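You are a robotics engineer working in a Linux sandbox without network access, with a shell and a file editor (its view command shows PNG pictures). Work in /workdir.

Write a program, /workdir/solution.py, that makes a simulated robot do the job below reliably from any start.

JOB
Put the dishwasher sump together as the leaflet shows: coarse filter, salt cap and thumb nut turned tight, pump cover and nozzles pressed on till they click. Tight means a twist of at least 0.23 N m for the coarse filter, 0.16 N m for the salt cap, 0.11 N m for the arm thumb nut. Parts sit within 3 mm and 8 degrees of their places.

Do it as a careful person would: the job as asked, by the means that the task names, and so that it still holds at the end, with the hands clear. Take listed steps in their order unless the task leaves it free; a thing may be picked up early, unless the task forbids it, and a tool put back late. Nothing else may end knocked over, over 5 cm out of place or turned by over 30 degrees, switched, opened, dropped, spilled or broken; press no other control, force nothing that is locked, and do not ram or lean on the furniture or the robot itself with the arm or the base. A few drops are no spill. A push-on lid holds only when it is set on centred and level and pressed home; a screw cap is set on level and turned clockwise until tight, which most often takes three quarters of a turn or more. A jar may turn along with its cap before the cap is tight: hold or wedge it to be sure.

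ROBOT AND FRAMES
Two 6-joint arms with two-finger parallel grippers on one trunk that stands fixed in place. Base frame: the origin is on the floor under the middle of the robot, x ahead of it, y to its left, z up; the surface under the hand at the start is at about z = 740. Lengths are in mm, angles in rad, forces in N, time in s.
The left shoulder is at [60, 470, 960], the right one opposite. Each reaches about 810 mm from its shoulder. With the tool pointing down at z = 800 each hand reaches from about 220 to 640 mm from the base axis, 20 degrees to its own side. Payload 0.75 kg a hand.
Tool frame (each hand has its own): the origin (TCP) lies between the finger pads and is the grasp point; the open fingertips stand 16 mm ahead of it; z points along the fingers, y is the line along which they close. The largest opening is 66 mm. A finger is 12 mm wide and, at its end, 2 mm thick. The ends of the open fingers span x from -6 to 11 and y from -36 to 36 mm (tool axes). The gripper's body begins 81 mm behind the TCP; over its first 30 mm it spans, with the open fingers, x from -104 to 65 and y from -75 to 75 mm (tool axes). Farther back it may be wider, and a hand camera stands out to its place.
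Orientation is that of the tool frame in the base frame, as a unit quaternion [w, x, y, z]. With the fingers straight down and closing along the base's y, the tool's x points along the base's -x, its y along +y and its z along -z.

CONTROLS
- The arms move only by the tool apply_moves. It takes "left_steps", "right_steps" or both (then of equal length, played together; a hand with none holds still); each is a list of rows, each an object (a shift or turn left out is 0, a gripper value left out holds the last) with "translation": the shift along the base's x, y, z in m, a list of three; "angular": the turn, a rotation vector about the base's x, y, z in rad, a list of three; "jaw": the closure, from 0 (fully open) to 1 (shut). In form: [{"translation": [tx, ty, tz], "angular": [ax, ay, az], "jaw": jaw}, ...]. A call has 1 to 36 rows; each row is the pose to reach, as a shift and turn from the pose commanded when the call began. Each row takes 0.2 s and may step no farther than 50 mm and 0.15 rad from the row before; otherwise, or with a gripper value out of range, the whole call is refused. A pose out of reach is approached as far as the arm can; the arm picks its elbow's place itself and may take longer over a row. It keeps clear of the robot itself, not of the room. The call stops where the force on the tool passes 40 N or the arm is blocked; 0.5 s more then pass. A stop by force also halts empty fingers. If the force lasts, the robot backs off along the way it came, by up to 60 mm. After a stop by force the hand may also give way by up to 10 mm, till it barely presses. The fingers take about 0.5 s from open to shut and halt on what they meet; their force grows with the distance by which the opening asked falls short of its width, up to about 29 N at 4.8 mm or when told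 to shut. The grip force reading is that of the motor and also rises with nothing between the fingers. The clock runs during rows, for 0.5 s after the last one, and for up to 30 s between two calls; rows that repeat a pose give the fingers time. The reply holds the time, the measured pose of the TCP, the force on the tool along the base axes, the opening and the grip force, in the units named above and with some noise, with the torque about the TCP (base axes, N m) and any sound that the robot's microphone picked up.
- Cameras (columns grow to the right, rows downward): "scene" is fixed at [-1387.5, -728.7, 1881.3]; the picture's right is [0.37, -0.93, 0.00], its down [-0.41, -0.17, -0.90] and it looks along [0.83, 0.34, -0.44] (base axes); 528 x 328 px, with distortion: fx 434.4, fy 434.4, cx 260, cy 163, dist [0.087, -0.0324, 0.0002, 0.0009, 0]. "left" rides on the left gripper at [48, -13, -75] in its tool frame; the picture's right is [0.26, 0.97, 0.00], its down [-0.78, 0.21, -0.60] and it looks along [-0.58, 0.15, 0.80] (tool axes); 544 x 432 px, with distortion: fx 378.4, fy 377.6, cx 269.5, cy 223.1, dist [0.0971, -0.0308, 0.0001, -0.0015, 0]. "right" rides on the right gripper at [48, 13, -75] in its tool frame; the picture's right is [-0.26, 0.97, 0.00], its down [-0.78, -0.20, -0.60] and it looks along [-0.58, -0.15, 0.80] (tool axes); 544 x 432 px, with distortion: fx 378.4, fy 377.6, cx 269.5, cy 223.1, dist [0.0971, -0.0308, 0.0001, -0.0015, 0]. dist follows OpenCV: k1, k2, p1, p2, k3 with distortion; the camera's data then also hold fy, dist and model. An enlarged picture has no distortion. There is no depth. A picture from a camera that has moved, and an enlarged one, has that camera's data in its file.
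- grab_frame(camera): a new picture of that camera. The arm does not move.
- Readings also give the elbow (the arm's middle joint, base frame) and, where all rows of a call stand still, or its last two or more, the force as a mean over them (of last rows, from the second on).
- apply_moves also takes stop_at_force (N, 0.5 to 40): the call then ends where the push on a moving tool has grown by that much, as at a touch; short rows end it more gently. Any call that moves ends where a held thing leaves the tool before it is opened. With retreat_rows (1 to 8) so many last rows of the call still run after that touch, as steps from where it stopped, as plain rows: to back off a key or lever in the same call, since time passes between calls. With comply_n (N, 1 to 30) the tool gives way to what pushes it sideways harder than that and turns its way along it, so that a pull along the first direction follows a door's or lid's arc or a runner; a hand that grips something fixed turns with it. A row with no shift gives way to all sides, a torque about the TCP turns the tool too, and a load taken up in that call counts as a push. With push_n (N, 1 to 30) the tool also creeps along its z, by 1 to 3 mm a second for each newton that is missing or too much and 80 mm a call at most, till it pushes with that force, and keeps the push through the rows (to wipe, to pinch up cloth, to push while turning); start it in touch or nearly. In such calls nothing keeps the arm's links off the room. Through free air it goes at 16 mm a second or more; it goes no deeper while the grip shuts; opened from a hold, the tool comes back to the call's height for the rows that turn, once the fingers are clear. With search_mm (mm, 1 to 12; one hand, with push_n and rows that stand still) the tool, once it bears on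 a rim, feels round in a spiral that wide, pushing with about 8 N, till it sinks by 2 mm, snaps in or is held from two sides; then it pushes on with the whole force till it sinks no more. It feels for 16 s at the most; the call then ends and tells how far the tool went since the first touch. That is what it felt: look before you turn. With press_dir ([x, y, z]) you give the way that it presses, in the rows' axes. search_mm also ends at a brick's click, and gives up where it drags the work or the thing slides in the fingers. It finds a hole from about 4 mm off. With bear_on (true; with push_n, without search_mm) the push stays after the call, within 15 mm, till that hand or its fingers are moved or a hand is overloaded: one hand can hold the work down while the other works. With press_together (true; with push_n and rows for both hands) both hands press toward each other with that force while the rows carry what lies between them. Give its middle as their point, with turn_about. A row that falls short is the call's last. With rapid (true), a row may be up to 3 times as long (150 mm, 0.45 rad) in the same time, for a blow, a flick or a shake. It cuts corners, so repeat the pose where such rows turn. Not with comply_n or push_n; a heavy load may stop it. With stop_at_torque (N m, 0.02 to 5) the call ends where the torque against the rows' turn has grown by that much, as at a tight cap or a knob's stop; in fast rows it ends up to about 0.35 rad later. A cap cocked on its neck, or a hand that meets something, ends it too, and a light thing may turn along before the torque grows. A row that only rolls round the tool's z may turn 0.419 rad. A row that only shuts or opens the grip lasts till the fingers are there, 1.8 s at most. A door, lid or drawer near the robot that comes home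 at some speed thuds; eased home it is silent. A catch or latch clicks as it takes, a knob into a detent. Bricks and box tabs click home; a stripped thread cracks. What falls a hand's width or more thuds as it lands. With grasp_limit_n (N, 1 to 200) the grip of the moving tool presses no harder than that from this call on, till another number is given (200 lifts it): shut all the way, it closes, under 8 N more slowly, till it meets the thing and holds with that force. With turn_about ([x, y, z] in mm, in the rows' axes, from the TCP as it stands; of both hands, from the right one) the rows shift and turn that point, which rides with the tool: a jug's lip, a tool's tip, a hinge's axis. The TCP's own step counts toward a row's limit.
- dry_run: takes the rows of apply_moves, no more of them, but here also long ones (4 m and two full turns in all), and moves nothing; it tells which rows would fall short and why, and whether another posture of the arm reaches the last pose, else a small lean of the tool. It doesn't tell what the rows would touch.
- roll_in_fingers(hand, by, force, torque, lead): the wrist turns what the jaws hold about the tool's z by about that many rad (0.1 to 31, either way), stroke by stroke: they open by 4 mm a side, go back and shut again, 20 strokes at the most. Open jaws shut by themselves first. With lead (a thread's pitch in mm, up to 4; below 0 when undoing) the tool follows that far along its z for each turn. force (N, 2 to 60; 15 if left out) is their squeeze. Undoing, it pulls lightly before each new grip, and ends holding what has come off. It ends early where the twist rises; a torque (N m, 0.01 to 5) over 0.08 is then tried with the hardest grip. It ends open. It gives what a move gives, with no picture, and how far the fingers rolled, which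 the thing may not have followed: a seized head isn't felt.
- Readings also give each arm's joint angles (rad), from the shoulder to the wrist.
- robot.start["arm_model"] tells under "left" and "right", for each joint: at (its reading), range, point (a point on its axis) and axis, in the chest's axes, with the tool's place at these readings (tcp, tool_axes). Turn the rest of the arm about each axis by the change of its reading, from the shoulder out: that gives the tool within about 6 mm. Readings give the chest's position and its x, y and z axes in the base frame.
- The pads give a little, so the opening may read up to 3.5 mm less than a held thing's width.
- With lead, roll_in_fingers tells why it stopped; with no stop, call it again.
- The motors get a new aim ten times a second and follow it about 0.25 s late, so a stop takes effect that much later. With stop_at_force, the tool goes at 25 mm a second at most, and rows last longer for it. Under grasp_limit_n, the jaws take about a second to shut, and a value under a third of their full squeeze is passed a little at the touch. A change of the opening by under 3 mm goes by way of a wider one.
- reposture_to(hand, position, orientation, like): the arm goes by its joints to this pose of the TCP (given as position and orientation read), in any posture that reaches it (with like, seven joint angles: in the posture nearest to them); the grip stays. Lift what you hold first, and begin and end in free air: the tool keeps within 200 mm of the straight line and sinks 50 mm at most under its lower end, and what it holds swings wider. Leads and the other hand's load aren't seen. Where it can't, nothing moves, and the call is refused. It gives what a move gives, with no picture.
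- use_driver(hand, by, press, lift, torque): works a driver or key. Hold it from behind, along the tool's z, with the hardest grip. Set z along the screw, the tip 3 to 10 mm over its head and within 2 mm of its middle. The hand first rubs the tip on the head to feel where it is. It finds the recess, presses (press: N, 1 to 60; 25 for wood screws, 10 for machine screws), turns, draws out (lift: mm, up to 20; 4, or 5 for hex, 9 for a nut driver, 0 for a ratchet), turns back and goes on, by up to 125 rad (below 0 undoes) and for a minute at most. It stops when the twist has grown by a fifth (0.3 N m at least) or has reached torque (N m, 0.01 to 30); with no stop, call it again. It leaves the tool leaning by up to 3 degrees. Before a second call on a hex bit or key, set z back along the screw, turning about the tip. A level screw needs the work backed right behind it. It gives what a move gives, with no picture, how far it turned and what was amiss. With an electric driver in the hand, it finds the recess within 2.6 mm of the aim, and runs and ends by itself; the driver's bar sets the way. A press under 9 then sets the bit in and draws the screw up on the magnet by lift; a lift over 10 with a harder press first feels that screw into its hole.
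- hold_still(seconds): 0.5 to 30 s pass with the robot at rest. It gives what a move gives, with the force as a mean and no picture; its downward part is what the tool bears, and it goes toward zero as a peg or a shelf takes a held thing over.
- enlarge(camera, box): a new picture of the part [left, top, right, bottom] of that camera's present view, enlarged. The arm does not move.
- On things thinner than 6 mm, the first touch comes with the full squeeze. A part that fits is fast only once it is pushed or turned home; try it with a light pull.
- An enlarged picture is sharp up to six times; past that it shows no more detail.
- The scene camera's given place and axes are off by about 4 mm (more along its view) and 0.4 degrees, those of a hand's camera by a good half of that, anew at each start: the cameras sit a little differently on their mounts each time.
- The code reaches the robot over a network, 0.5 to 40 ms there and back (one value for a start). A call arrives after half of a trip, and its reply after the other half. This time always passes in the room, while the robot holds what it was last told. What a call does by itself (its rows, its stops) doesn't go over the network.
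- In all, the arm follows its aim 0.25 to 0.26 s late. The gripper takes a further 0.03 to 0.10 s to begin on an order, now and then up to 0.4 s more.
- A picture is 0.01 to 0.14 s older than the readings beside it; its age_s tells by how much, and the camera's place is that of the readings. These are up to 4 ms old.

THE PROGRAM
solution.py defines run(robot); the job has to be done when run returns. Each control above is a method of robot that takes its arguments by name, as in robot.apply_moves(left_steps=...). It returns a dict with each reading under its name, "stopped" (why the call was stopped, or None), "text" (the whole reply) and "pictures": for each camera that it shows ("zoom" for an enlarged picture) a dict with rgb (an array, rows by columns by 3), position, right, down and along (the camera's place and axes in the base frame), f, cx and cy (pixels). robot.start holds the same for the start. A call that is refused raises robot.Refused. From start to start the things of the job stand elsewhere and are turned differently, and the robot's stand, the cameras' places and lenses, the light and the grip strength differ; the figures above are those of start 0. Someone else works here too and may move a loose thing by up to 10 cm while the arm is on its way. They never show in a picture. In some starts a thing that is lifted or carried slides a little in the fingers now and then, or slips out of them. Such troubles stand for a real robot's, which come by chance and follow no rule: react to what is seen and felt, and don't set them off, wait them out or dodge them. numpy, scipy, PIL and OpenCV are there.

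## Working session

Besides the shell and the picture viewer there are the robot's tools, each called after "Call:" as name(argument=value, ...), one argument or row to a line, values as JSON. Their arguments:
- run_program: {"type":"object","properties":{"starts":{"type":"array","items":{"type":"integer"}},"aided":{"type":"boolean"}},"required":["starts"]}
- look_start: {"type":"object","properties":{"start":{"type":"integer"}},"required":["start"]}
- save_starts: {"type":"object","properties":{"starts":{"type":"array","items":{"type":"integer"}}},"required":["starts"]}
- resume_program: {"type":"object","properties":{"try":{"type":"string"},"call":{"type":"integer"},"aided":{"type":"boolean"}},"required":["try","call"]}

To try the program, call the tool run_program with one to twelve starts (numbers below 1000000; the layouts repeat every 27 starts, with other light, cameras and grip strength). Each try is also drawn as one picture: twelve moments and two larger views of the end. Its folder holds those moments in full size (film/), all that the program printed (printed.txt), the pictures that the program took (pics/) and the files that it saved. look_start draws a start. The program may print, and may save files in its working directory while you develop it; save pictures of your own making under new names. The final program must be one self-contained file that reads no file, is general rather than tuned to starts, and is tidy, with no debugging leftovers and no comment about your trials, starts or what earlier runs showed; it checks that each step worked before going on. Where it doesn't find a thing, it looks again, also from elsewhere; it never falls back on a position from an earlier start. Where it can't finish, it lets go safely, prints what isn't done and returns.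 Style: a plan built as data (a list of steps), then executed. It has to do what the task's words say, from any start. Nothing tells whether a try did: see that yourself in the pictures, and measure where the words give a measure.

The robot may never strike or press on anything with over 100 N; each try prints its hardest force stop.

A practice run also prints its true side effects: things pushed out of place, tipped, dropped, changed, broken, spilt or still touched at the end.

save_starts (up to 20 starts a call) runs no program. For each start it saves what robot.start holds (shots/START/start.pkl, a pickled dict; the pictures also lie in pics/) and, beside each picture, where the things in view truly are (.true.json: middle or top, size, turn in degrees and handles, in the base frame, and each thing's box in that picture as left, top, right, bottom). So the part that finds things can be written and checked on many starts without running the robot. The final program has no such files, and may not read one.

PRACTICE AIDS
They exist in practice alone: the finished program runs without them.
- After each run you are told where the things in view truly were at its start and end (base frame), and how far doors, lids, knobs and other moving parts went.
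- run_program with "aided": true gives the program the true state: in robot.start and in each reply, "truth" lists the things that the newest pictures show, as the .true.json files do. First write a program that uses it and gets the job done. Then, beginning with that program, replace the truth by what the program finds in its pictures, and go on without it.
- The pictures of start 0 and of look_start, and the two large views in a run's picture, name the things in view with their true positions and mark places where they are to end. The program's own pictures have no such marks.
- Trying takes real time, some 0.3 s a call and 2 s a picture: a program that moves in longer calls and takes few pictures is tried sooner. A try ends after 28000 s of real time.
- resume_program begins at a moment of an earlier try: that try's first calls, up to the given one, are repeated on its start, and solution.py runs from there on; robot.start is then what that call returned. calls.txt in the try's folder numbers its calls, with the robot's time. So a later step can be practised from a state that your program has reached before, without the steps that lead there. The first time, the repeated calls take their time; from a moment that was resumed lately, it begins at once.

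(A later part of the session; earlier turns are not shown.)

```bash
cd /workdir && cat src/k_skills.py src/j_route.py
```

```text
# ---------------------------------------------------------------- taking, setting, pressing, turning

FINGERTIPS = np.array([3.0, 0, 15])


class Skills:
    """What a hand can do with a part."""

    def __init__(self, cell):
        self.cell, self.eyes = cell, cell.eyes

    def close_on(self, thing, leg, look=True):
        """Come down over a thing and shut the fingers on it."""
        hand, grip = leg.hand, leg.grip
        hand.opening = grip.opening(leg.way)
        hover = min(45, max(14, thing.shape.skeleton[:, 2].max() - grip.tips + 7))
        self.cell.travel(hand, shifted(leg.tool(thing), hover * UP), rest=1)
        if look and not self.eyes.sight(hand, self.eyes.zoom(hand, thing), thing, NUDGED, 0.3):
            raise Lost(thing)
        tool = leg.tool(thing)
        hand.lower(tool, FINGERTIPS, 1.0, 5)
        miss = carry(tool, FINGERTIPS) - carry(hand.pose(), FINGERTIPS)
        if np.linalg.norm(miss[:2]) > 3.5 or miss[2] < -3.5:
            hand.shunned.append(hand.solve(tool))
            raise Trouble(f"the fingers did not get down round the {thing.name}")
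        hand.grip(0.0, 4)
        trace("shut", hand=hand, thing=thing, width=hand.width, expected=grip.width(leg.way), miss=miss)
        if abs(hand.width - grip.width(leg.way) + 0.8) > 3:
            raise Lost(thing)

    def take(self, thing, leg):
        hand, grip = leg.hand, leg.grip
        hand.opening = grip.opening(leg.way)
        if not self.cell.inspect(hand, thing, NUDGED, yaw_of(thing.pose()) + leg.way, leg.tilt):
            raise Lost(thing)
        self.close_on(thing, leg)
        contact = pose((*grip.at, grip.tips + 2), yaw=leg.way)
        frame = inverse(hand.pose()) @ thing.pose()
        frame[1, 3] -= (frame @ contact)[1, 3]
        thing.put(hand, frame, [1.0, 0.15, 0.7, 0.012, 0.03, 0.02], contact)
        hand.hold(thing)
        self.cell.rise(hand, 25)
        self.check_hold(hand)
        trace("held", thing=thing, change=deg(twist_of(inverse(frame @ contact) @ thing.frame @ contact)))

    def check_hold(self, hand):
        """Feel and see that the part is still between the fingers, and how it sits there."""
        thing, picture = hand.held, self.eyes.zoom(hand, hand.held, 1.25)
        if hand.robbed:
            raise Lost(thing)
        if self.eyes.sight(hand, picture, thing, SLID, 0.35) is False:
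            pivot = pose(FINGERTIPS - 3 * UP, turn((-math.pi / 2, 0, 0)))
            self.eyes.sight_turned(hand, picture, thing, pivot, range(-60, 61, 10), SLID)

    def let_go(self, hand, parent):
        thing = hand.held
        hand.relax()
        thing.hand_to(parent)
        thing.loosen([0.7, 0.7, 1.5, 0.02, 0.02, 0.02])
        hand.held, hand.clicked = None, False
        hand.grip(min(FULL_OPENING, hand.clasp + 10))
        self.cell.rise(hand, 25)

    def set_down(self, hand, spot):
        """Stand the held part on the table, without pressing: a light part would spring away."""
        thing = hand.held
        self.cell.travel(hand, shifted(spot @ inverse(thing.frame), 16 * UP), rest=1)
        self.check_hold(hand)
        goal = shifted(spot @ inverse(thing.frame), 6 * UP)
        hand.lower(goal, thing.frame[:3, 3], 3.0, 2)
        hand.enter(goal, thing.frame[:3, 3], TABLE, TABLE + 1.8)
        self.let_go(hand, self.eyes.table)
        x, y, _ = thing.frame[:3, 3]
        thing.put(self.eyes.table, pose((x, y, 0), yaw=yaw_of(thing.frame)), [2, 2, 0.05, 0.001, 0.001, 0.04])

    def put_away(self, hand):
        """Stand the held part on the roomiest spot that the hand reaches as it holds it."""
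        room, cloud, options = self.cell.room(), self.cell.cloud(hand), []
        for spot, yaw in itertools.product(free_spots(room, hand.held.shape, [hand], math.pi), ALL_ROUND):
            tool = spot @ pose(yaw=yaw) @ inverse(hand.held.frame)
            if hand.reaches(tool) and hand.reaches(shifted(tool, 30 * UP)):
                joints = hand.solve(tool)
                options.append((room.hand_clearance(hand, joints, cloud, 4) - abs(joints[5]), spot @ pose(yaw=yaw)))
        if not options:
            raise Trouble(f"there is no room to put the {hand.held.name} down")
        self.set_down(hand, max(options, key=lambda option: option[0])[1])

    def approaches(self, hand, step, base, yaw, strays):
        """Time and again, measure the held part and its seat and bring it just over that, but for a stray (mm).
        Yield the attempt's number, the tool's pose there and the height of the seat."""
        thing, seat = hand.held, pose(step.seat, yaw=yaw)

        def tool(height, aside=(0, 0, 0)):
            return shifted(base.pose() @ seat, (step.entry + height) * UP + aside) @ inverse(thing.frame)

        upright, wanted = thing.frame, hand.solve(tool(0))
        for attempt, stray in enumerate(strays):
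            for _ in range(2):
                self.cell.travel(hand, tool(19))
                if self.eyes.sight_mount(hand, hand.look(), base) is False:
                    raise Lost(base)
                self.check_hold(hand)
                if thing.frame[:3, 2] @ upright[:3, 2] < math.cos(0.22):
                    raise Trouble(f"the {thing.name} has tipped in the fingers")
                if np.linalg.norm(turn_of(inverse(hand.pose()) @ tool(0))) < 0.03:
                    break
            goal = tool(5 if base.parent is self.eyes.table else 9, stray * heading(2.1 * attempt))
            hand.lower(goal, thing.frame[:3, 3], 0.8, 4)
            yield attempt, goal, (base.pose() @ seat)[2, 3]
            self.cell.rise(hand, 12)
        hand.shunned.append(wanted)
        raise Trouble(f"the {thing.name} does not go on")

    def insert(self, hand, step, base, yaw):
        """Let the held part down onto its seat on the sump, or press it on. Tell how far over the seat it ends."""
        thing, entry = hand.held, step.entry
        for attempt, goal, floor in self.approaches(hand, step, base, yaw, (0, 0, 1.3, 1.3, 1.3, 2.5, 2.5)):
            entered = hand.enter(goal, thing.frame[:3, 3], floor + entry, floor + max(entry - 3.5, 1.5))
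            if entered and entry:
                hand.sink(thing.frame[:3, 3], floor - 1, 7)
            trace("entered", thing=thing, entered=entered, entry=entry, clicked=hand.clicked,
                  off=deg(twist_of(inverse(base.pose() @ pose(step.seat, yaw=yaw)) @ thing.pose())))
            over = thing.pose()[2, 3] - floor
            if hand.clicked or entered and (over < step.leeway or attempt > 2) and (not step.click or self.press(hand, floor - 5)):
                return over

    def plug(self, hand, step, arm, yaw):
        """Press the held nozzle onto its peg. The spray arm spins away from a gentle touch, so the nozzle comes down
        briskly, and is pressed only when the peg is seen to be in it."""
        for attempt, goal, floor in self.approaches(hand, step, arm, yaw, (0,) * 6 + (1,) * 3):
            hand.plunge(goal, hand.held.frame[:3, 3], floor - 7)
            off, share = self.eyes.peg_offset(hand, arm, step.seat)
            trace("plug", clicked=hand.clicked, off=off, share=share, z=hand.held.pose()[2, 3] - floor); trace("truth", thing=hand.held)
            likely = np.linalg.norm(off[:2]) < 1.6 if share > 0.6 else attempt > 3
            if hand.clicked or likely and self.press(hand, floor - 13):
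                return

    @staticmethod
    def press(hand, lowest):
        """Push the held part down, harder and harder, till it clicks or has slid off below that height."""
        for _ in range(6):
            if hand.clicked or hand.held.pose()[2, 3] < lowest or hand.steer([hand.joints], 3.0):
                break
            trace("press", clicked=hand.clicked, force=hand.force, z=hand.held.pose()[2, 3])
        return hand.clicked

    @staticmethod
    def stroke(hand, axis, length, shift, twist, felt):
        """Turn the held part clockwise about an upright axis that shifts so far meanwhile, adding to the twists felt.
        Tell whether it got tight."""
        start, ways = inverse(axis) @ hand.pose(), SINKING
        for angle in np.linspace(0, length, max(4, int(length / 0.2)) + 1)[1:]:
            joints = hand.solve(axis @ pose(shift * angle / length - 0.4 * angle * UP, yaw=-angle) @ start)
            if not np.isfinite(joints).all():
                break
            aims, ways = hand.lead([joints], 2.0, 0.006, ways)
            if hand.play(aims[1:]):
                break
            along = hand.pose()[:3, 2]
            felt.append(hand.torque @ along / along[2])
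            trace("turn", angle=math.degrees(angle), felt=felt[-1])
            rise = np.subtract(felt[-3:], np.median([0] * 5 + felt[:-3]))
            if angle > 0.35 and len(rise) == 3 and rise.mean() > twist + 0.09 and rise.min() > 0.7 * twist:
                return True
        return False

    def tighten(self, thing, base, middle, grip, twist):
        """Turn a part, stroke by stroke, till it is felt to be tight in two strokes running. Tell the last hand."""
        router = Router(self.cell.hands, self.cell.room(thing), grip)
        felt, home = {hand: [] for hand in self.cell.hands}, carry(base.pose(), (*middle, 0))
        tight = unseen = 0
        for _ in range(32):
            hand = thing.parent
            if hand is base:
                leg = router.best_stroke(thing.pose())
                if leg is None:
                    break
                hand, length = leg.hand, -leg.yaw
                self.close_on(thing, leg, look=False)
                hand.hold(thing)
            else:
                length = router.stroke_length(hand, pose(thing.pose()[:3, 3]), hand.pose())
            axis = pose((*carry(base.pose(), (*middle, 0))[:2], thing.pose()[2, 3]))
            trace("stroke", hand=hand, thing=thing, height=axis[2, 3] - TABLE)
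            back = np.clip(0.3 * (home - axis[:3, 3]) * (1, 1, 0), -1.2, 1.2)
            tight = tight + 1 if length > 0.1 and self.stroke(hand, axis, max(length, 0.3), back, twist, felt[hand]) else 0
            self.let_go(hand, base)
            thing.put(base, pose((*middle, thing.frame[2, 3]), yaw=yaw_of(thing.frame)), [0.2, 0.2, 1.5, 0.003, 0.003, 0.1])
            base.loosen(NUDGED / 3, pose((*middle, 0)))
            whole = hand.look()
            unseen = 0 if self.eyes.sight(hand, whole, base, NUDGED) else unseen + 1
            if self.eyes.sight(hand, whole, thing) is False or unseen > 4 or unseen and tight:
                unseen = 0
                base.loosen(2 * NUDGED)
                if self.cell.inspect(hand, base, NUDGED) is False:
                    raise Lost(base)
            trace("truth", thing=thing)
            if tight == 2:
                return hand
        raise Trouble(f"the {thing.name} does not get tight")

    def swing(self, thing, leg, goal):
        """Turn a thing on its seat till it has that yaw there, or the opposite one."""
        hand, base, seat = leg.hand, thing.parent, thing.frame
        self.close_on(thing, leg, look=False)
        self.eyes.sight_spun(hand, hand.look(), thing)
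        axis, angle = pose(thing.pose()[:3, 3]), wrap(goal - yaw_of(thing.frame), math.pi)
        hand.hold(thing)
        start = inverse(axis) @ hand.pose()
        path = [hand.solve(axis @ pose(yaw=yaw) @ start) for yaw in np.linspace(0, angle, int(abs(angle) / 0.06) + 3)[1:]]
        hand.follow(list(itertools.takewhile(lambda joints: np.isfinite(joints).all(), path)) or [hand.joints])
        self.let_go(hand, base)
        thing.put(base, pose(seat[:3, 3], yaw=yaw_of(thing.frame)), SPUN)

    def drag(self, thing, leg, shift):
        """Slide a thing over the table. It sticks and slips, so the pull is raised by small steps."""
        hand, grip = leg.hand, leg.grip
        self.close_on(thing, leg, look=False)
        hand.hold(thing)
        goal = shifted(hand.pose(), shift)
        stopped = hand.glide(goal, 4)
        for _ in range(9):
            miss = (goal[:3, 3] - hand.pose()[:3, 3]) * (1, 1, 0)
            trace("drag", miss=miss, F=hand.force, lag=np.degrees(hand.aim - hand.joints))
            if stopped or miss @ unit(shift) < 5:
                break
            stopped = hand.steer(hand.line(shifted(hand.pose(), 4 * unit(miss)), 2))
        self.let_go(hand, self.eyes.table)
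        x, y, _ = thing.frame[:3, 3]
        thing.put(self.eyes.table, pose((x, y, 0), yaw=yaw_of(thing.frame)), [4, 4, 0.05, 0.001, 0.001, 0.1], pose((*grip.at, 0)))
        if not self.cell.inspect(hand, thing, NUDGED, yaw_of(thing.pose()) + leg.way, leg.tilt):
            raise Lost(thing)

# ---------------------------------------------------------------- choosing hand and grip

EASY, HARD, HOPELESS = -16.0, -28.0, -100.0       # merits
LARGE = 60.0                                      # the radius from which a part's turn matters on the table
TILTS = np.radians(np.arange(0, 58, 3))
ALL_ROUND = tuple(np.radians(np.arange(-180, 180, 10)))


@dataclass(frozen=True)
class Grip:
    """Where the fingers take a part."""

    size: tuple                 # of what they hold: its diameter, or its length and thickness
    tips: float                 # height of the fingertips over the part's foot
    highest: float = 0.0        # the same, where the part is only fetched
    at: tuple = (0, 0)
    ways: tuple = ALL_ROUND     # the directions in the part toward which the tool may lean
    period: float = 1e-9        # the turn after which the part fits again
    others: tuple = ()          # further grips, by which it may be fetched
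    cost: float = 0.0

    def tool(self, way, tilt):
        """The tool's pose in the part when it leans that way by that much."""
        tip = 3.4 + 3 * min(tilt / 0.45, 1)
        axes = turn(UP * way) @ turn((0, -tilt, 0)) @ DOWN
        return pose((*self.at, self.tips + (8.4 - tip) * math.sin(tilt)), axes) @ pose((-tip, 0, -15.65))

    def width(self, way):
        return self.size[0] if len(self.size) == 1 else abs(heading(way)[1::-1]) @ self.size

    def opening(self, way):
        return min(FULL_OPENING, round(self.width(way)) + 12)

    @property
    def spares(self):
        """The grips that serve where the part is only fetched."""
        return self.others + (replace(self, tips=self.highest, cost=2),) * (self.highest > 0)


@dataclass(frozen=True)
class Leg:
    """One carry: who takes the part and how, and where it is set down on its way to its seat."""

    merit: float
    hand: Hand
    grip: Grip
    tilt: float
    way: float
    yaw: float                  # of the part on its first spot, or else on its seat
    spots: tuple = ()

    def tool(self, thing):
        return thing.pose() @ self.grip.tool(self.way, self.tilt)


MERIT = attrgetter("merit")


def free_spots(room, shape, hands, period):
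    """Free places for a part on the table, the roomiest and nearest to the hands first."""
    yaws = np.arange(0, period if shape.radius > LARGE else 0.1, math.pi / 6)
    found, chosen = [], []
    for x, y, yaw in itertools.product(range(295, 650, 15), range(-330, 331, 15), yaws):
        spot = pose((x, y, TABLE), yaw=yaw)
        gap = room.gap(shape, spot)
        if gap > 9:
            stretch = max(math.dist((x, y), hand.arm.shoulder[:2]) for hand in hands)
            found.append((min(gap, 45) - 0.2 * max(0, stretch - 570), spot))
    for _, spot in sorted(found, key=lambda item: -item[0]):
        if len(chosen) < 4 + 3 * len(yaws) and all(
                np.linalg.norm(twist_of(inverse(other) @ spot) / (45, 45, 1, 1, 1, 0.4)) > 1 for other in chosen):
            chosen.append(spot)
    return chosen


class Router:
    """Finds the best way to carry a part to its seat: at one go, or by spots on the table where it is taken anew.
    Merits are 0 at best."""

    CHANGE = 7.0

    def __init__(self, hands, room, grip):
        self.hands, self.room, self.grip = hands, room, grip

    def margin(self, hand, joints, way):
        return self.room.hand_clearance(hand, joints, hand_points(hand.side, self.grip.opening(way)), lift=2.0)

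    def rate(self, hand, frame, way, tilt, hover):
        """How well a hand can come down from that much higher to its grip on a part at this pose."""
        tool = frame @ self.grip.tool(way, tilt)
        joints = hand.solve(tool)
        above = hand.solve(shifted(tool, hover * UP)) if hand.arm.allows(joints) else joints
        if not hand.arm.allows(above):
            return -math.inf
        margin, elbow = self.margin(hand, joints, way), min(joints[2], above[2])
        return (min(margin - 14, 0) - 3 * max(0, 5 - margin) - 0.8 * abs(joints[5]) - 2 * abs(joints[3])
                - 16 * max(0, 0.85 - elbow) - sum(12 for failed in hand.shunned if abs(joints - failed).max() < 0.35))

    def ratings(self, frame, hover=25, tilt_cost=2):
        """For each hand, the rating of each tilt and way with the part at this pose."""
        return {hand: np.array([[self.rate(hand, frame, way, tilt, hover) - tilt_cost * tilt * (1 + tilt)
                                 for way in self.grip.ways] for tilt in TILTS]) - self.grip.cost for hand in self.hands}

    def seat_ratings(self, seat, entry):
        return self.ratings(seat, entry + 22, 10)

    @staticmethod
    def best(ratings):
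        return max(table.max() for table in ratings.values())

    def takers(self, frame):
        """The ratings of a part at this pose, by this router and, where they are poor, by those of the spare grips."""
        here = self.ratings(frame)
        spares = [Router(self.hands, self.room, grip) for grip in self.grip.spares if self.best(here) < EASY]
        return {self: here, **{router: router.ratings(frame) for router in spares}}

    def ease(self, frame):
        """How well a part at this pose can be taken."""
        return max(map(self.best, self.takers(frame).values()))

    def leg(self, here, there):
        ways, legs = np.array(self.grip.ways), []
        yaws = ways - ways[:, None]
        fits = abs(wrap(yaws, self.grip.period)) < 1e-6
        for hand in self.hands:
            merits = np.where(fits, here[hand][:, :, None] + there[hand][:, None], -np.inf)
            tilt, first, second = np.unravel_index(merits.argmax(), merits.shape)
            legs.append(Leg(merits.max(), hand, self.grip, TILTS[tilt], ways[first], yaws[first, second]))
        return max(legs, key=MERIT)

    def joined(self, here, spot, between, onward):
        """The leg to a spot, with the merit and the spots of the whole route that goes on with the onward leg."""
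        leg = self.leg(here, between)
        return replace(leg, merit=leg.merit + onward.merit - self.CHANGE, spots=(spot, *onward.spots))

    def first_leg(self, thing, seat, entry, direct=True):
        """The first leg of the best route to a seat; its merit is that of the whole route."""
        takers, there = self.takers(thing.pose()), self.seat_ratings(seat, entry)
        best = self.leg(takers[self], there)
        if not direct:
            best = replace(best, merit=-math.inf)
        if max(map(self.best, takers.values())) + self.best(there) - self.CHANGE > best.merit:
            spots = free_spots(self.room, thing.shape, self.hands, max(router.grip.period for router in takers))
            stops = [(spot, between := self.ratings(spot), self.leg(between, there)) for spot in spots]
            for spot, between, last in stops:
                onward = max(last, *(self.joined(between, *stop) for stop in stops), key=MERIT)
                for router, here in takers.items():
                    leg = router.joined(here, spot, between if router is self else router.ratings(spot), onward)
                    best = max(best, leg, key=MERIT)
        return best

    def stroke_length(self, hand, axis, tool):
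        """How far (rad) a hand at this pose can turn clockwise round an upright axis."""
        for angle in np.arange(0.05, 5, 0.1):
            joints = hand.solve(axis @ pose(yaw=-angle) @ inverse(axis) @ tool)
            if not hand.arm.allows(joints) or joints[2] < 0.62 or self.margin(hand, joints, 0) < 4:
                break
        return max(0.0, angle - 0.1)

    def best_stroke(self, frame):
        """The hand, tilt and way from which a part at this pose can be turned farthest."""
        legs = []
        for hand, ratings in self.ratings(frame, 22, 0).items():
            for tilt, row in zip(TILTS, ratings):
                good = row > -17
                for k in np.flatnonzero(good & ~np.roll(good, -1)):
                    way = self.grip.ways[k]
                    length = self.stroke_length(hand, frame, frame @ self.grip.tool(way, tilt))
                    legs.append(Leg(math.log(min(length, 3) + 1e-3) - 1.5 * tilt, hand, self.grip, tilt, way, -length))
        return max(legs, key=MERIT, default=None)
```

```bash
cd /workdir && cat src/i_work.py src/h_room.py src/f_hand.py
```

```text
# ---------------------------------------------------------------- moving about the table

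class Cell:
    """The robot at its table."""

    def __init__(self, robot):
        self.robot, self.world = robot, World()
        self.eyes = Eyes(self.world)
        self.hands = [Hand(robot, self.world, side) for side in ("left", "right")]
        self.fixed = np.full(Room.SIZE, TABLE - 1, np.float32)

    def solids(self, *without):
        without = (*without, *(hand.held for hand in self.hands))
        return [(thing.shape, thing.pose()) for thing in self.eyes.things if thing not in without]

    def room(self, *without):
        return Room(self.fixed, self.solids(*without))

    @staticmethod
    def cloud(hand):
        """The points of a hand and of what it holds."""
        points, shares = hand_points(hand.side, round(max(hand.width, hand.opening)))
        if hand.held:
            load = carry(hand.held.frame, hand.held.shape.skeleton)
            points, shares = np.vstack([points, load]), np.r_[shares, np.ones(len(load))]
        return points, np.maximum(shares, 0.7)

    @staticmethod
    def raised(hand, joints, height):
        """The joints for the same tool at that height, drawn toward the shoulder where it doesn't reach."""
        tool = hand.arm.tool(joints + hand.errors)
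        inward = unit((hand.arm.shoulder - tool[:3, 3]) * (1, 1, 0))
        for back in range(0, 200, 3):
            lifted = hand.solve(shifted(tool, max(0, height - tool[2, 3]) * UP + back * inward))
            if hand.arm.allows(lifted) or not back and height <= tool[2, 3]:
                return lifted
        return joints

    def rise(self, hand, height):
        start = hand.pose()[2, 3]
        steps = np.linspace(0, height, int(height / 9) + 2)[1:]
        self.check(hand, hand.follow([self.raised(hand, hand.joints, start + step) for step in steps]))

    @staticmethod
    def check(hand, stopped):
        if hand.robbed:
            raise Lost(hand.held)
        if stopped:
            raise Trouble(f"the {hand.side} arm was stopped: {stopped}")

    def travel(self, hand, tool, rest=3):
        """Park the other hand, then go to a pose."""
        other = self.hands[hand is self.hands[0]]
        self.park(other)
        self.go(hand, tool, rest)

    def go(self, hand, tool, rest):
        """Go up as far as needed, over, and down to a pose."""
        room, cloud, goal = self.room(), self.cloud(hand), hand.solve(tool)
        if not np.isfinite(goal).all():
            raise Trouble(f"the {hand.side} hand doesn't reach")
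        heights = hand.pose()[2, 3], tool[2, 3]
        for level in np.arange(min(heights), max(*heights, 1000) + 20, 15):
            first, last = self.raised(hand, hand.joints, level), self.raised(hand, goal, level)
            over = np.linspace(first, last, int(max(abs(last - first) / (0.03, 0.04, 0.05, 0.1, 0.1, 0.15))) + 2)
            if all(room.hand_clearance(hand, joints, cloud) >= 15 for joints in over):
                break
        up = [self.raised(hand, hand.joints, height) for height in np.arange(level, heights[0] + 1, -28)[::-1]]
        down = [self.raised(hand, goal, height) for height in np.arange(level, heights[1] + 1, -28)]
        stopped = hand.follow([*up, *down, goal], rest)
        trace("travel", hand=hand, level=level, tool=tool)
        self.check(hand, stopped)

    def park(self, hand):
        tool = pose((330, math.copysign(420, hand.arm.shoulder[1]), 1080), DOWN)
        if math.dist(hand.pose()[:3, 3], tool[:3, 3]) > 50:
            self.go(hand, tool, rest=0)

    def vantage(self, hand, target, distance, azimuth, tilt=0.0):
        """A clear pose, as near as can be to the given one, from which the camera sees a point above the fingers."""
        room, cloud = self.room(), self.cloud(hand)
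        radial = math.atan2(*(target - hand.arm.shoulder)[1::-1])
        azimuth = radial if azimuth is None else azimuth
        options = itertools.product((0, 30, 60, 100, 150, 220), (0, 0.3, 0.6, 1), np.arange(-0.3, 1.0, 0.1))
        for farther, swing, lean in sorted(options, key=lambda o: o[0] / 150 + o[1] + abs(o[2] - tilt)):
            axes = turn(UP * (azimuth + swing * wrap(radial - azimuth))) @ turn((0, -lean, 0)) @ DOWN
            eye = pose(axes=axes) @ hand.camera.frame
            tool = pose(target - carry(eye, (distance + farther) * unit(np.array([0, -0.28, 1]))), axes)
            if hand.reaches(tool) and room.hand_clearance(hand, hand.solve(tool), cloud) >= 15:
                return tool
        raise Trouble(f"the {hand.side} hand has no place to look from")

    def overlook(self, hand, eye, target):
        """A clear pose with the camera at this place, or nearer to the shoulder, and the target above the fingers."""
        room, cloud = self.room(), self.cloud(hand)
        sight = turn((math.atan(0.2), 0, 0))
        for back in range(0, 300, 15):
            place = eye + back * unit((hand.arm.shoulder - eye) * (1, 1, 0))
            along = unit(target - place)
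            right = unit(np.cross(along, (0, 1, 0)))
            options = []
            for roll in np.radians(np.arange(0, 360, 15)):
                axes = np.c_[right, np.cross(along, right), along] @ turn(UP * roll) @ sight.T
                tool = pose(place, axes) @ inverse(hand.camera.frame)
                joints = hand.solve(tool)
                if hand.arm.allows(joints) and abs(joints[3]) < 1.3 and room.hand_clearance(hand, joints, cloud) >= 15:
                    options.append((abs(joints[5]) + 2 * abs(joints[3]), tool))
            if options:
                return min(options, key=lambda option: option[0])[1]
        raise Trouble(f"the {hand.side} hand has no place to look from")

    def nearest(self, thing):
        return min(self.hands, key=lambda hand: math.dist(hand.arm.shoulder, thing.pose()[:3, 3]))

    def view(self, hand, thing, azimuth=None, tilt=0.0):
        """Go where a thing is seen from near by."""
        distance = np.clip(3 * thing.shape.radius, 135, 230)
        self.travel(hand, self.vantage(hand, carry(thing.pose(), thing.shape.middle), distance, azimuth, tilt))

    def inspect(self, hand, thing, slack, azimuth=None, tilt=0.0):
        self.view(hand, thing, azimuth, tilt)
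        return self.eyes.sight(hand, self.eyes.zoom(hand, thing), thing, slack)

# ---------------------------------------------------------------- where there is room for a hand

def box_points(xs, ys, zs, spacing=13.0):
    return np.array(list(itertools.product(*[np.linspace(low, high, int((high - low) / spacing) + 2)
                                             for low, high in (xs, ys, zs)])))


@cache
def hand_points(side, opening):
    """Points all over a hand (tool frame), and what share of a margin each needs."""
    points, aside = [], -13 if side == "left" else 13
    for share in (0, 0.06, 0.14, 0.25, 0.4, 0.6, 0.8, 1):
        for x, y, sign in itertools.product((-2.5 - 19.5 * share, 3.4, 9 + 12 * share), (5.5 * share, 2.3 + 25 * share), (-1, 1)):
            points.append((x, sign * (opening / 2 + y), 16 - 58 * share))
    for sign in (-1, 1):
        points.extend(box_points((-28, 32), (opening / 2 + 3, opening / 2 + 28), (-62, -50), 16) * (1, sign, 1))
    points = np.vstack([points, box_points((-25, 25), (-75, 75), (-94, -81)),
                        box_points((30, 66), (aside - 20, aside + 20), (-95, -70), 19),
                        box_points((-104, -25), (-23, 23), (-125, -90), 18),
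                        box_points((-35, 35), (-45, 45), (-190, -110), 31)])
    return points, np.clip(0.15 + (16 - points[:, 2]) / 90, 0, 1)


class Room:
    """A map of the heights over the table, grown by a number of margins."""

    CELL, CORNER, SIZE = 2.0, np.array([100.0, -640.0]), (420, 640)
    MARGINS = np.array([0.0, 2, 4, 6, 10, 14, 20])
    FRONT, TOP = 175, 900          # of the robot's own stand

    def __init__(self, fixed, solids):
        heights = fixed.copy()
        for shape, frame in solids:
            points = carry(frame, shape.relief)
            np.maximum.at(heights, self.cells(points), points[:, 2].astype(np.float32))
        self.grown = np.array([cv2.dilate(heights, self.disc(margin)) + margin / 2 for margin in self.MARGINS])

    @classmethod
    def disc(cls, radius):
        steps = np.arange(-int(radius / cls.CELL), int(radius / cls.CELL) + 1) * cls.CELL
        return (np.hypot(steps, steps[:, None]) <= radius + 0.5).astype(np.uint8)

    @classmethod
    def cells(cls, points):
        index = np.round((points[..., :2] - cls.CORNER) / cls.CELL).astype(int)
        return index[..., 0].clip(0, cls.SIZE[0] - 1), index[..., 1].clip(0, cls.SIZE[1] - 1)

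    @cached_property
    def gaps(self):
        """How many cells lie between each cell and all that stands on the table."""
        return cv2.distanceTransform((self.grown[0] < TABLE).astype(np.uint8), cv2.DIST_L2, 5)

    def gap(self, shape, frame):
        """The free space round a shape that stands on the table."""
        return self.CELL * float(self.gaps[self.cells(carry(frame, shape.relief[::7]))].min())

    def clearance(self, points, shares=1.0):
        """The margin (mm, up to 20) that all these points keep; below 0 where they are inside something."""
        over = points[:, 2] - self.grown[(slice(None), *self.cells(points))]
        margins = np.where(over[0] > 0, self.MARGINS[(over > 0).sum(0) - 1] + 1, np.maximum(over[0], -20))
        return min(20.0, np.where(margins > 0, margins / shares, margins).min())

    def hand_clearance(self, hand, joints, cloud, lift=0.0):
        """The margin of a hand's points, from the robot's stand too, and of its forearm."""
        frames, read = hand.arm.frames(joints + hand.errors), carry(hand.arm.tool(joints), cloud[0])
        bone = np.vstack([np.linspace(frames[2][:3, 3], frames[4][:3, 3], 11), frames[5][:3, 3]])
        forearm = bone[:, None] + 42 * unit(np.array([(0, 0, -1.0), (1, 0, -0.6), (-1, 0, -0.6), (0, 1, -0.6), (0, -1, -0.6)]))
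        return min(self.clearance(carry(frames[-1], cloud[0]) + lift * UP, cloud[1]), self.clearance(forearm.reshape(-1, 3)),
                   2 * (read[read[:, 2] < self.TOP, 0].min(initial=1e3) - self.FRONT))

# ---------------------------------------------------------------- one hand: moving it past the joints' friction

DOWN = np.diag([-1.0, 1.0, -1.0])
FULL_OPENING = 66.0
ROLL = np.array([0, 0, 0, 0, 0, 1.0])
STILL, SINKING = np.zeros(6, int), np.array([0, 1, 0, 0, 0, 0])       # the ways that the joints go


def between_poses(start, end, share):
    axes = turn(share * turn_of(end[:3, :3] @ start[:3, :3].T)) @ start[:3, :3]
    return pose(start[:3, 3] + share * (end[:3, 3] - start[:3, 3]), axes)


class Hand:
    """Poses given to and by a hand are true ones; joints are as the motors read them."""

    STIFFNESS = np.array([135, 265, 227, 75, 70, 8.0]) * 1000       # N mm for a radian
    WIGGLE = 0.026

    def __init__(self, robot, world, side):
        self.robot, self.world, self.side = robot, world, side
        self.arm = Arm(side, robot.start)
        self.errors = np.zeros(6)
        self.slots = world.admit(self, np.radians([1.2, 1.0, 1.0, 2.5, 2.0, 2.8]))
        model = robot.start["arm_model"][side]
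        tool = pose(np.add(model["tcp"], robot.start["chest position"]),
                    Rotation.from_matrix(np.transpose(model["tool_axes"])).as_matrix())
        self.whole = Picture(robot.start["pictures"][side])
        self.mount = inverse(tool) @ self.whole.read
        self.camera = Thing(world, "camera", self, self.mount, [1.6, 1.6, 2.5, 0.004, 0.004, 0.004])
        self.trims, self.opening, self.clicked = np.zeros(3), FULL_OPENING, False
        self.held, self.clasp, self.shunned = None, 0.0, []
        self.note(robot.start)
        self.aim = self.joints
        self.reset()

    def locate(self):
        tool, slopes = self.pose(), np.zeros((6, len(self.world.doubt)))
        slopes[:, self.slots] = np.kron(np.eye(2), tool[:3, :3].T) @ self.arm.slopes(self.joints + self.errors)
        return tool, slopes

    def pose(self):
        return self.arm.tool(self.joints + self.errors)

    def correct(self, change):
        self.errors = self.errors + change

    def solve(self, tool):
        return self.arm.solve(tool) - self.errors

    def reaches(self, tool):
        return self.arm.allows(self.solve(tool))

    def note(self, reply):
        self.reply, self.joints = reply, self.arm.reading(reply)
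        self.width = reply[self.side + "_width"]
        self.force = np.array(reply[self.side + "_wrist_force"])
        self.torque = np.array(reply[self.side + "_ft_torque"])

    def reset(self):
        """Give the arm an absolute aim where it stands, so that its commanded pose is known."""
        self.aim = self.joints + self.lag(self.joints, STILL)
        tool = self.arm.tool(self.aim)
        orientation = np.roll(Rotation.from_matrix(tool[:3, :3]).as_quat(), 1)
        try:
            self.note(self.robot.reposture_to(hand=self.side, position=tool[:3, 3].tolist(), orientation=orientation.tolist()))
        except self.robot.Refused:
            self.aim = self.joints

    def lag(self, joints, ways):
        """How far the aim has to lead each joint that goes up (1), down (-1) or stays (0)."""
        lever = np.linalg.norm(self.arm.frames(joints)[5][:2, 3] - self.arm.shoulder[:2]) / 1000
        middle = np.array([0, -0.1 - 2.65 * lever, -0.39, 0, 0, 0])
        half = np.array([0.14, 0.26 + 1.67 * lever, 0.39, 0.04, 0.1, 0])
        return np.radians(middle + ways * half) + self.trims[ways[1]] * np.eye(6)[1]

    def play(self, aims, openings=None, **options):
        """Send these joint aims as rows, with more rows where they lie far apart. Tell why it stopped, if it did."""
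        rows, last = [], self.aim
        for aim, opening in zip(aims, [self.opening] * len(aims) if openings is None else openings):
            steps = np.array([self.arm.slopes(joints) @ (aim - last) for joints in np.linspace(last, aim, 4)])
            count = int((np.linalg.norm(steps.reshape(4, 2, 3), axis=2) / (42, 0.115)).max()) + 1
            rows += [(last + (aim - last) * (k + 1) / count, opening) for k in range(count)]
            last = aim
        while rows:
            start, steps = self.arm.tool(self.aim), []
            while rows and len(steps) < 36 and (not steps or np.linalg.norm(steps[-1]["angular"]) < 2.2):
                self.aim, self.opening = rows.pop(0)
                tool = self.arm.tool(self.aim)
                steps.append({"translation": ((tool[:3, 3] - start[:3, 3]) / 1000).tolist(),
                              "angular": turn_of(tool[:3, :3] @ start[:3, :3].T).tolist(),
                              "jaw": float(np.clip(1 - self.opening / FULL_OPENING, 0, 1))})
            try:
                self.note(self.robot.apply_moves(**{self.side + "_steps": steps}, **options))
            except self.robot.Refused as refusal:
                self.reset()
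                return str(refusal)
            self.clicked |= "heard: snap" in self.reply["text"]
            stopped = self.reply["stopped"] or "out of reach" in self.reply["text"] and "out of reach"
            if stopped:
                self.reset()
                return stopped
        return None

    def lead(self, path, push=0.0, least=7e-4, ways=STILL):
        """The aims that take the joints along a path, with a push downward (N), and the ways they last go."""
        aims, mark = [], self.joints
        for joints in path:
            moved = abs(joints - mark) > least
            ways, mark = np.where(moved, np.sign(joints - mark), ways).astype(int), np.where(moved, joints, mark)
            if not aims:
                aims.append(self.joints + self.lag(self.joints, ways) + self.pushing(self.joints, push))
            aims.append(joints + self.lag(joints, ways) + self.pushing(joints, push))
        return aims, ways

    def pushing(self, joints, force):
        """How far the aim has to lead the joints for that push downward (N)."""
        return -force * self.arm.slopes(joints)[2] / self.STIFFNESS

    def wiggled(self, aims):
        """The robot lets its joints' aims stray until the tool's turn is half a degree off; a roll clears that."""
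        aims = [*aims, aims[-1]]
        return [aim + self.WIGGLE * ROLL * ((len(aims) - k + 1) % 2) for k, aim in enumerate(aims)]

    def follow(self, path, rest=1):
        """Go along a path of joints in free air, and learn from the miss in height how large the friction is."""
        aims, ways = self.lead(path)
        aims = self.wiggled(aims)
        stopped = self.play(aims + aims[-1:] * rest)
        if rest and not stopped:
            rise = self.arm.slopes(self.joints)[2]
            self.trims[ways[1]] += 0.3 * np.clip(rise @ (path[-1] - self.joints), -3, 3) / rise[1]
        return stopped

    def line(self, tool, step, start=None):
        start = self.pose() if start is None else start
        count = int(math.dist(start[:3, 3], tool[:3, 3]) / step) + 1
        return [self.solve(between_poses(start, tool, (k + 1) / count)) for k in range(count)]

    def glide(self, tool, step=12.0, rest=1):
        return self.follow(self.line(tool, step), rest)

    def steer(self, path, push=0.0, rest=1, **options):
        """Go along a path with the aim leading the joints as it does now, and a further push downward (N)."""
        lead = self.aim - self.joints
        aims = self.wiggled([joints + lead + self.pushing(joints, push) for joints in path])
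        return self.play(aims + aims[-1:] * rest, **options)

    def centred(self, joints, tool, point):
        """These joints, with the light wrist turned so that a point of the tool is over its place in a pose."""
        frame, slopes = self.arm.tool(joints + self.errors), self.arm.slopes(joints + self.errors)[:, 3:]
        shifts = slopes[:2] + np.cross(slopes[3:].T, frame[:3, :3] @ point).T[:2]
        wanted = np.r_[(carry(tool, point) - carry(frame, point))[:2], 20 * turn_of(tool[:3, :3] @ frame[:3, :3].T)]
        return joints + np.r_[0, 0, 0, np.linalg.lstsq(np.vstack([shifts, 20 * slopes[3:]]), wanted, rcond=None)[0]]

    def lower(self, tool, point, tolerance, tries):
        """Come down to a pose from just above, with a point of the tool kept over its place."""
        slack = (self.joints + self.lag(self.joints, SINKING) - self.aim)[1]
        if slack > 0.006:
            self.play([self.aim + (slack - 0.002) * SINKING] * 2)
        due = carry(self.pose(), point)[2]
        for _ in range(tries):
            miss = carry(tool, point) - carry(self.pose(), point)
            trace("lower", miss=miss)
            drop = min(0.0, max(miss[2], 0.6 * miss[2] - 1.5))
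            joints = self.solve(shifted(self.pose(), drop * UP))
            arrived, blocked = miss[2] > -1 and np.linalg.norm(miss[:2]) < tolerance, carry(self.pose(), point)[2] > due + 15
            if arrived or blocked or not np.isfinite(joints).all():
                return
            joints, due = self.centred(joints, tool, point), due + drop
            if self.steer([(self.joints + joints) / 2, joints][int(drop > -5):]):
                return

    def enter(self, tool, point, rim, level):
        """Creep down by the shoulder alone, the wrist keeping a point over its place, past a rim to a level.
        Tell whether it got there."""
        due = carry(self.pose(), point)[2]
        while True:
            height = carry(self.pose(), point)[2]
            trace("enter", over=height - level, behind=height - due, force=self.force, miss=(carry(tool, point) - carry(self.pose(), point))[:2])
            if height <= level or height - due > (7 if height < rim + 2.5 else 14) or self.clicked:
                return height <= level or self.clicked
            step = -2.5 * SINKING / self.arm.slopes(self.joints)[2, 1]
            due -= 2.5
            if self.steer([self.centred(self.joints + step / 2, tool, point) + step / 2]):
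                return False

    def plunge(self, tool, point, level):
        """Come down at one go by the shoulder alone, the wrist keeping a point over its place, toward a level."""
        if not self.steer([self.centred(self.joints, tool, point)]):
            step = (level - carry(self.pose(), point)[2]) * SINKING / self.arm.slopes(self.joints)[2, 1]
            self.steer([self.centred(self.joints + 0.8 * step, tool, point) + 0.2 * step])

    def sink(self, point, floor, patience):
        """Go straight down till a point of the tool is as low as the floor, or trails its aim by the patience (mm)."""
        first, lead, asked = self.pose(), self.aim - self.joints, 0.0
        while True:
            height = carry(self.pose(), point)[2]
            behind = asked - (carry(first, point)[2] - height)
            trace("sink", over=height - floor, behind=behind, force=self.force, aside=(carry(self.pose(), point) - carry(first, point))[:2])
            if height <= floor or behind > patience or self.clicked:
                return
            asked += np.clip(height - floor - behind, 3.5, 14)
            aim = self.solve(shifted(first, -asked * UP)) + lead
            if not np.isfinite(aim).all() or self.play(self.wiggled([aim]) + [aim]):
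                return

    def relax(self):
        """Stop pushing."""
        self.play([self.joints + self.lag(self.joints, STILL)] * 2)

    def hold(self, thing):
        """Count a thing as held from now on."""
        if thing.parent is not self:
            thing.hand_to(self)
        self.held, self.clasp, self.clicked = thing, self.width, False

    @property
    def robbed(self):
        """Whether what it held is gone from between the fingers."""
        return self.held is not None and self.width < self.clasp - 4

    def grip(self, opening, rows=3, **options):
        self.play([self.aim] * rows, [opening] * rows, **options)

    def look(self, box=None):
        """A new picture from this hand, whole or enlarged; it also tells where the joints are just now."""
        if box is None:
            picture = self.whole = Picture(self.robot.grab_frame(camera=self.side)["pictures"][self.side])
        else:
            picture = Picture(self.robot.enlarge(camera=self.side, box=box)["pictures"]["zoom"])
        self.joints = self.arm.solve(picture.read @ inverse(self.mount))
        return picture
```

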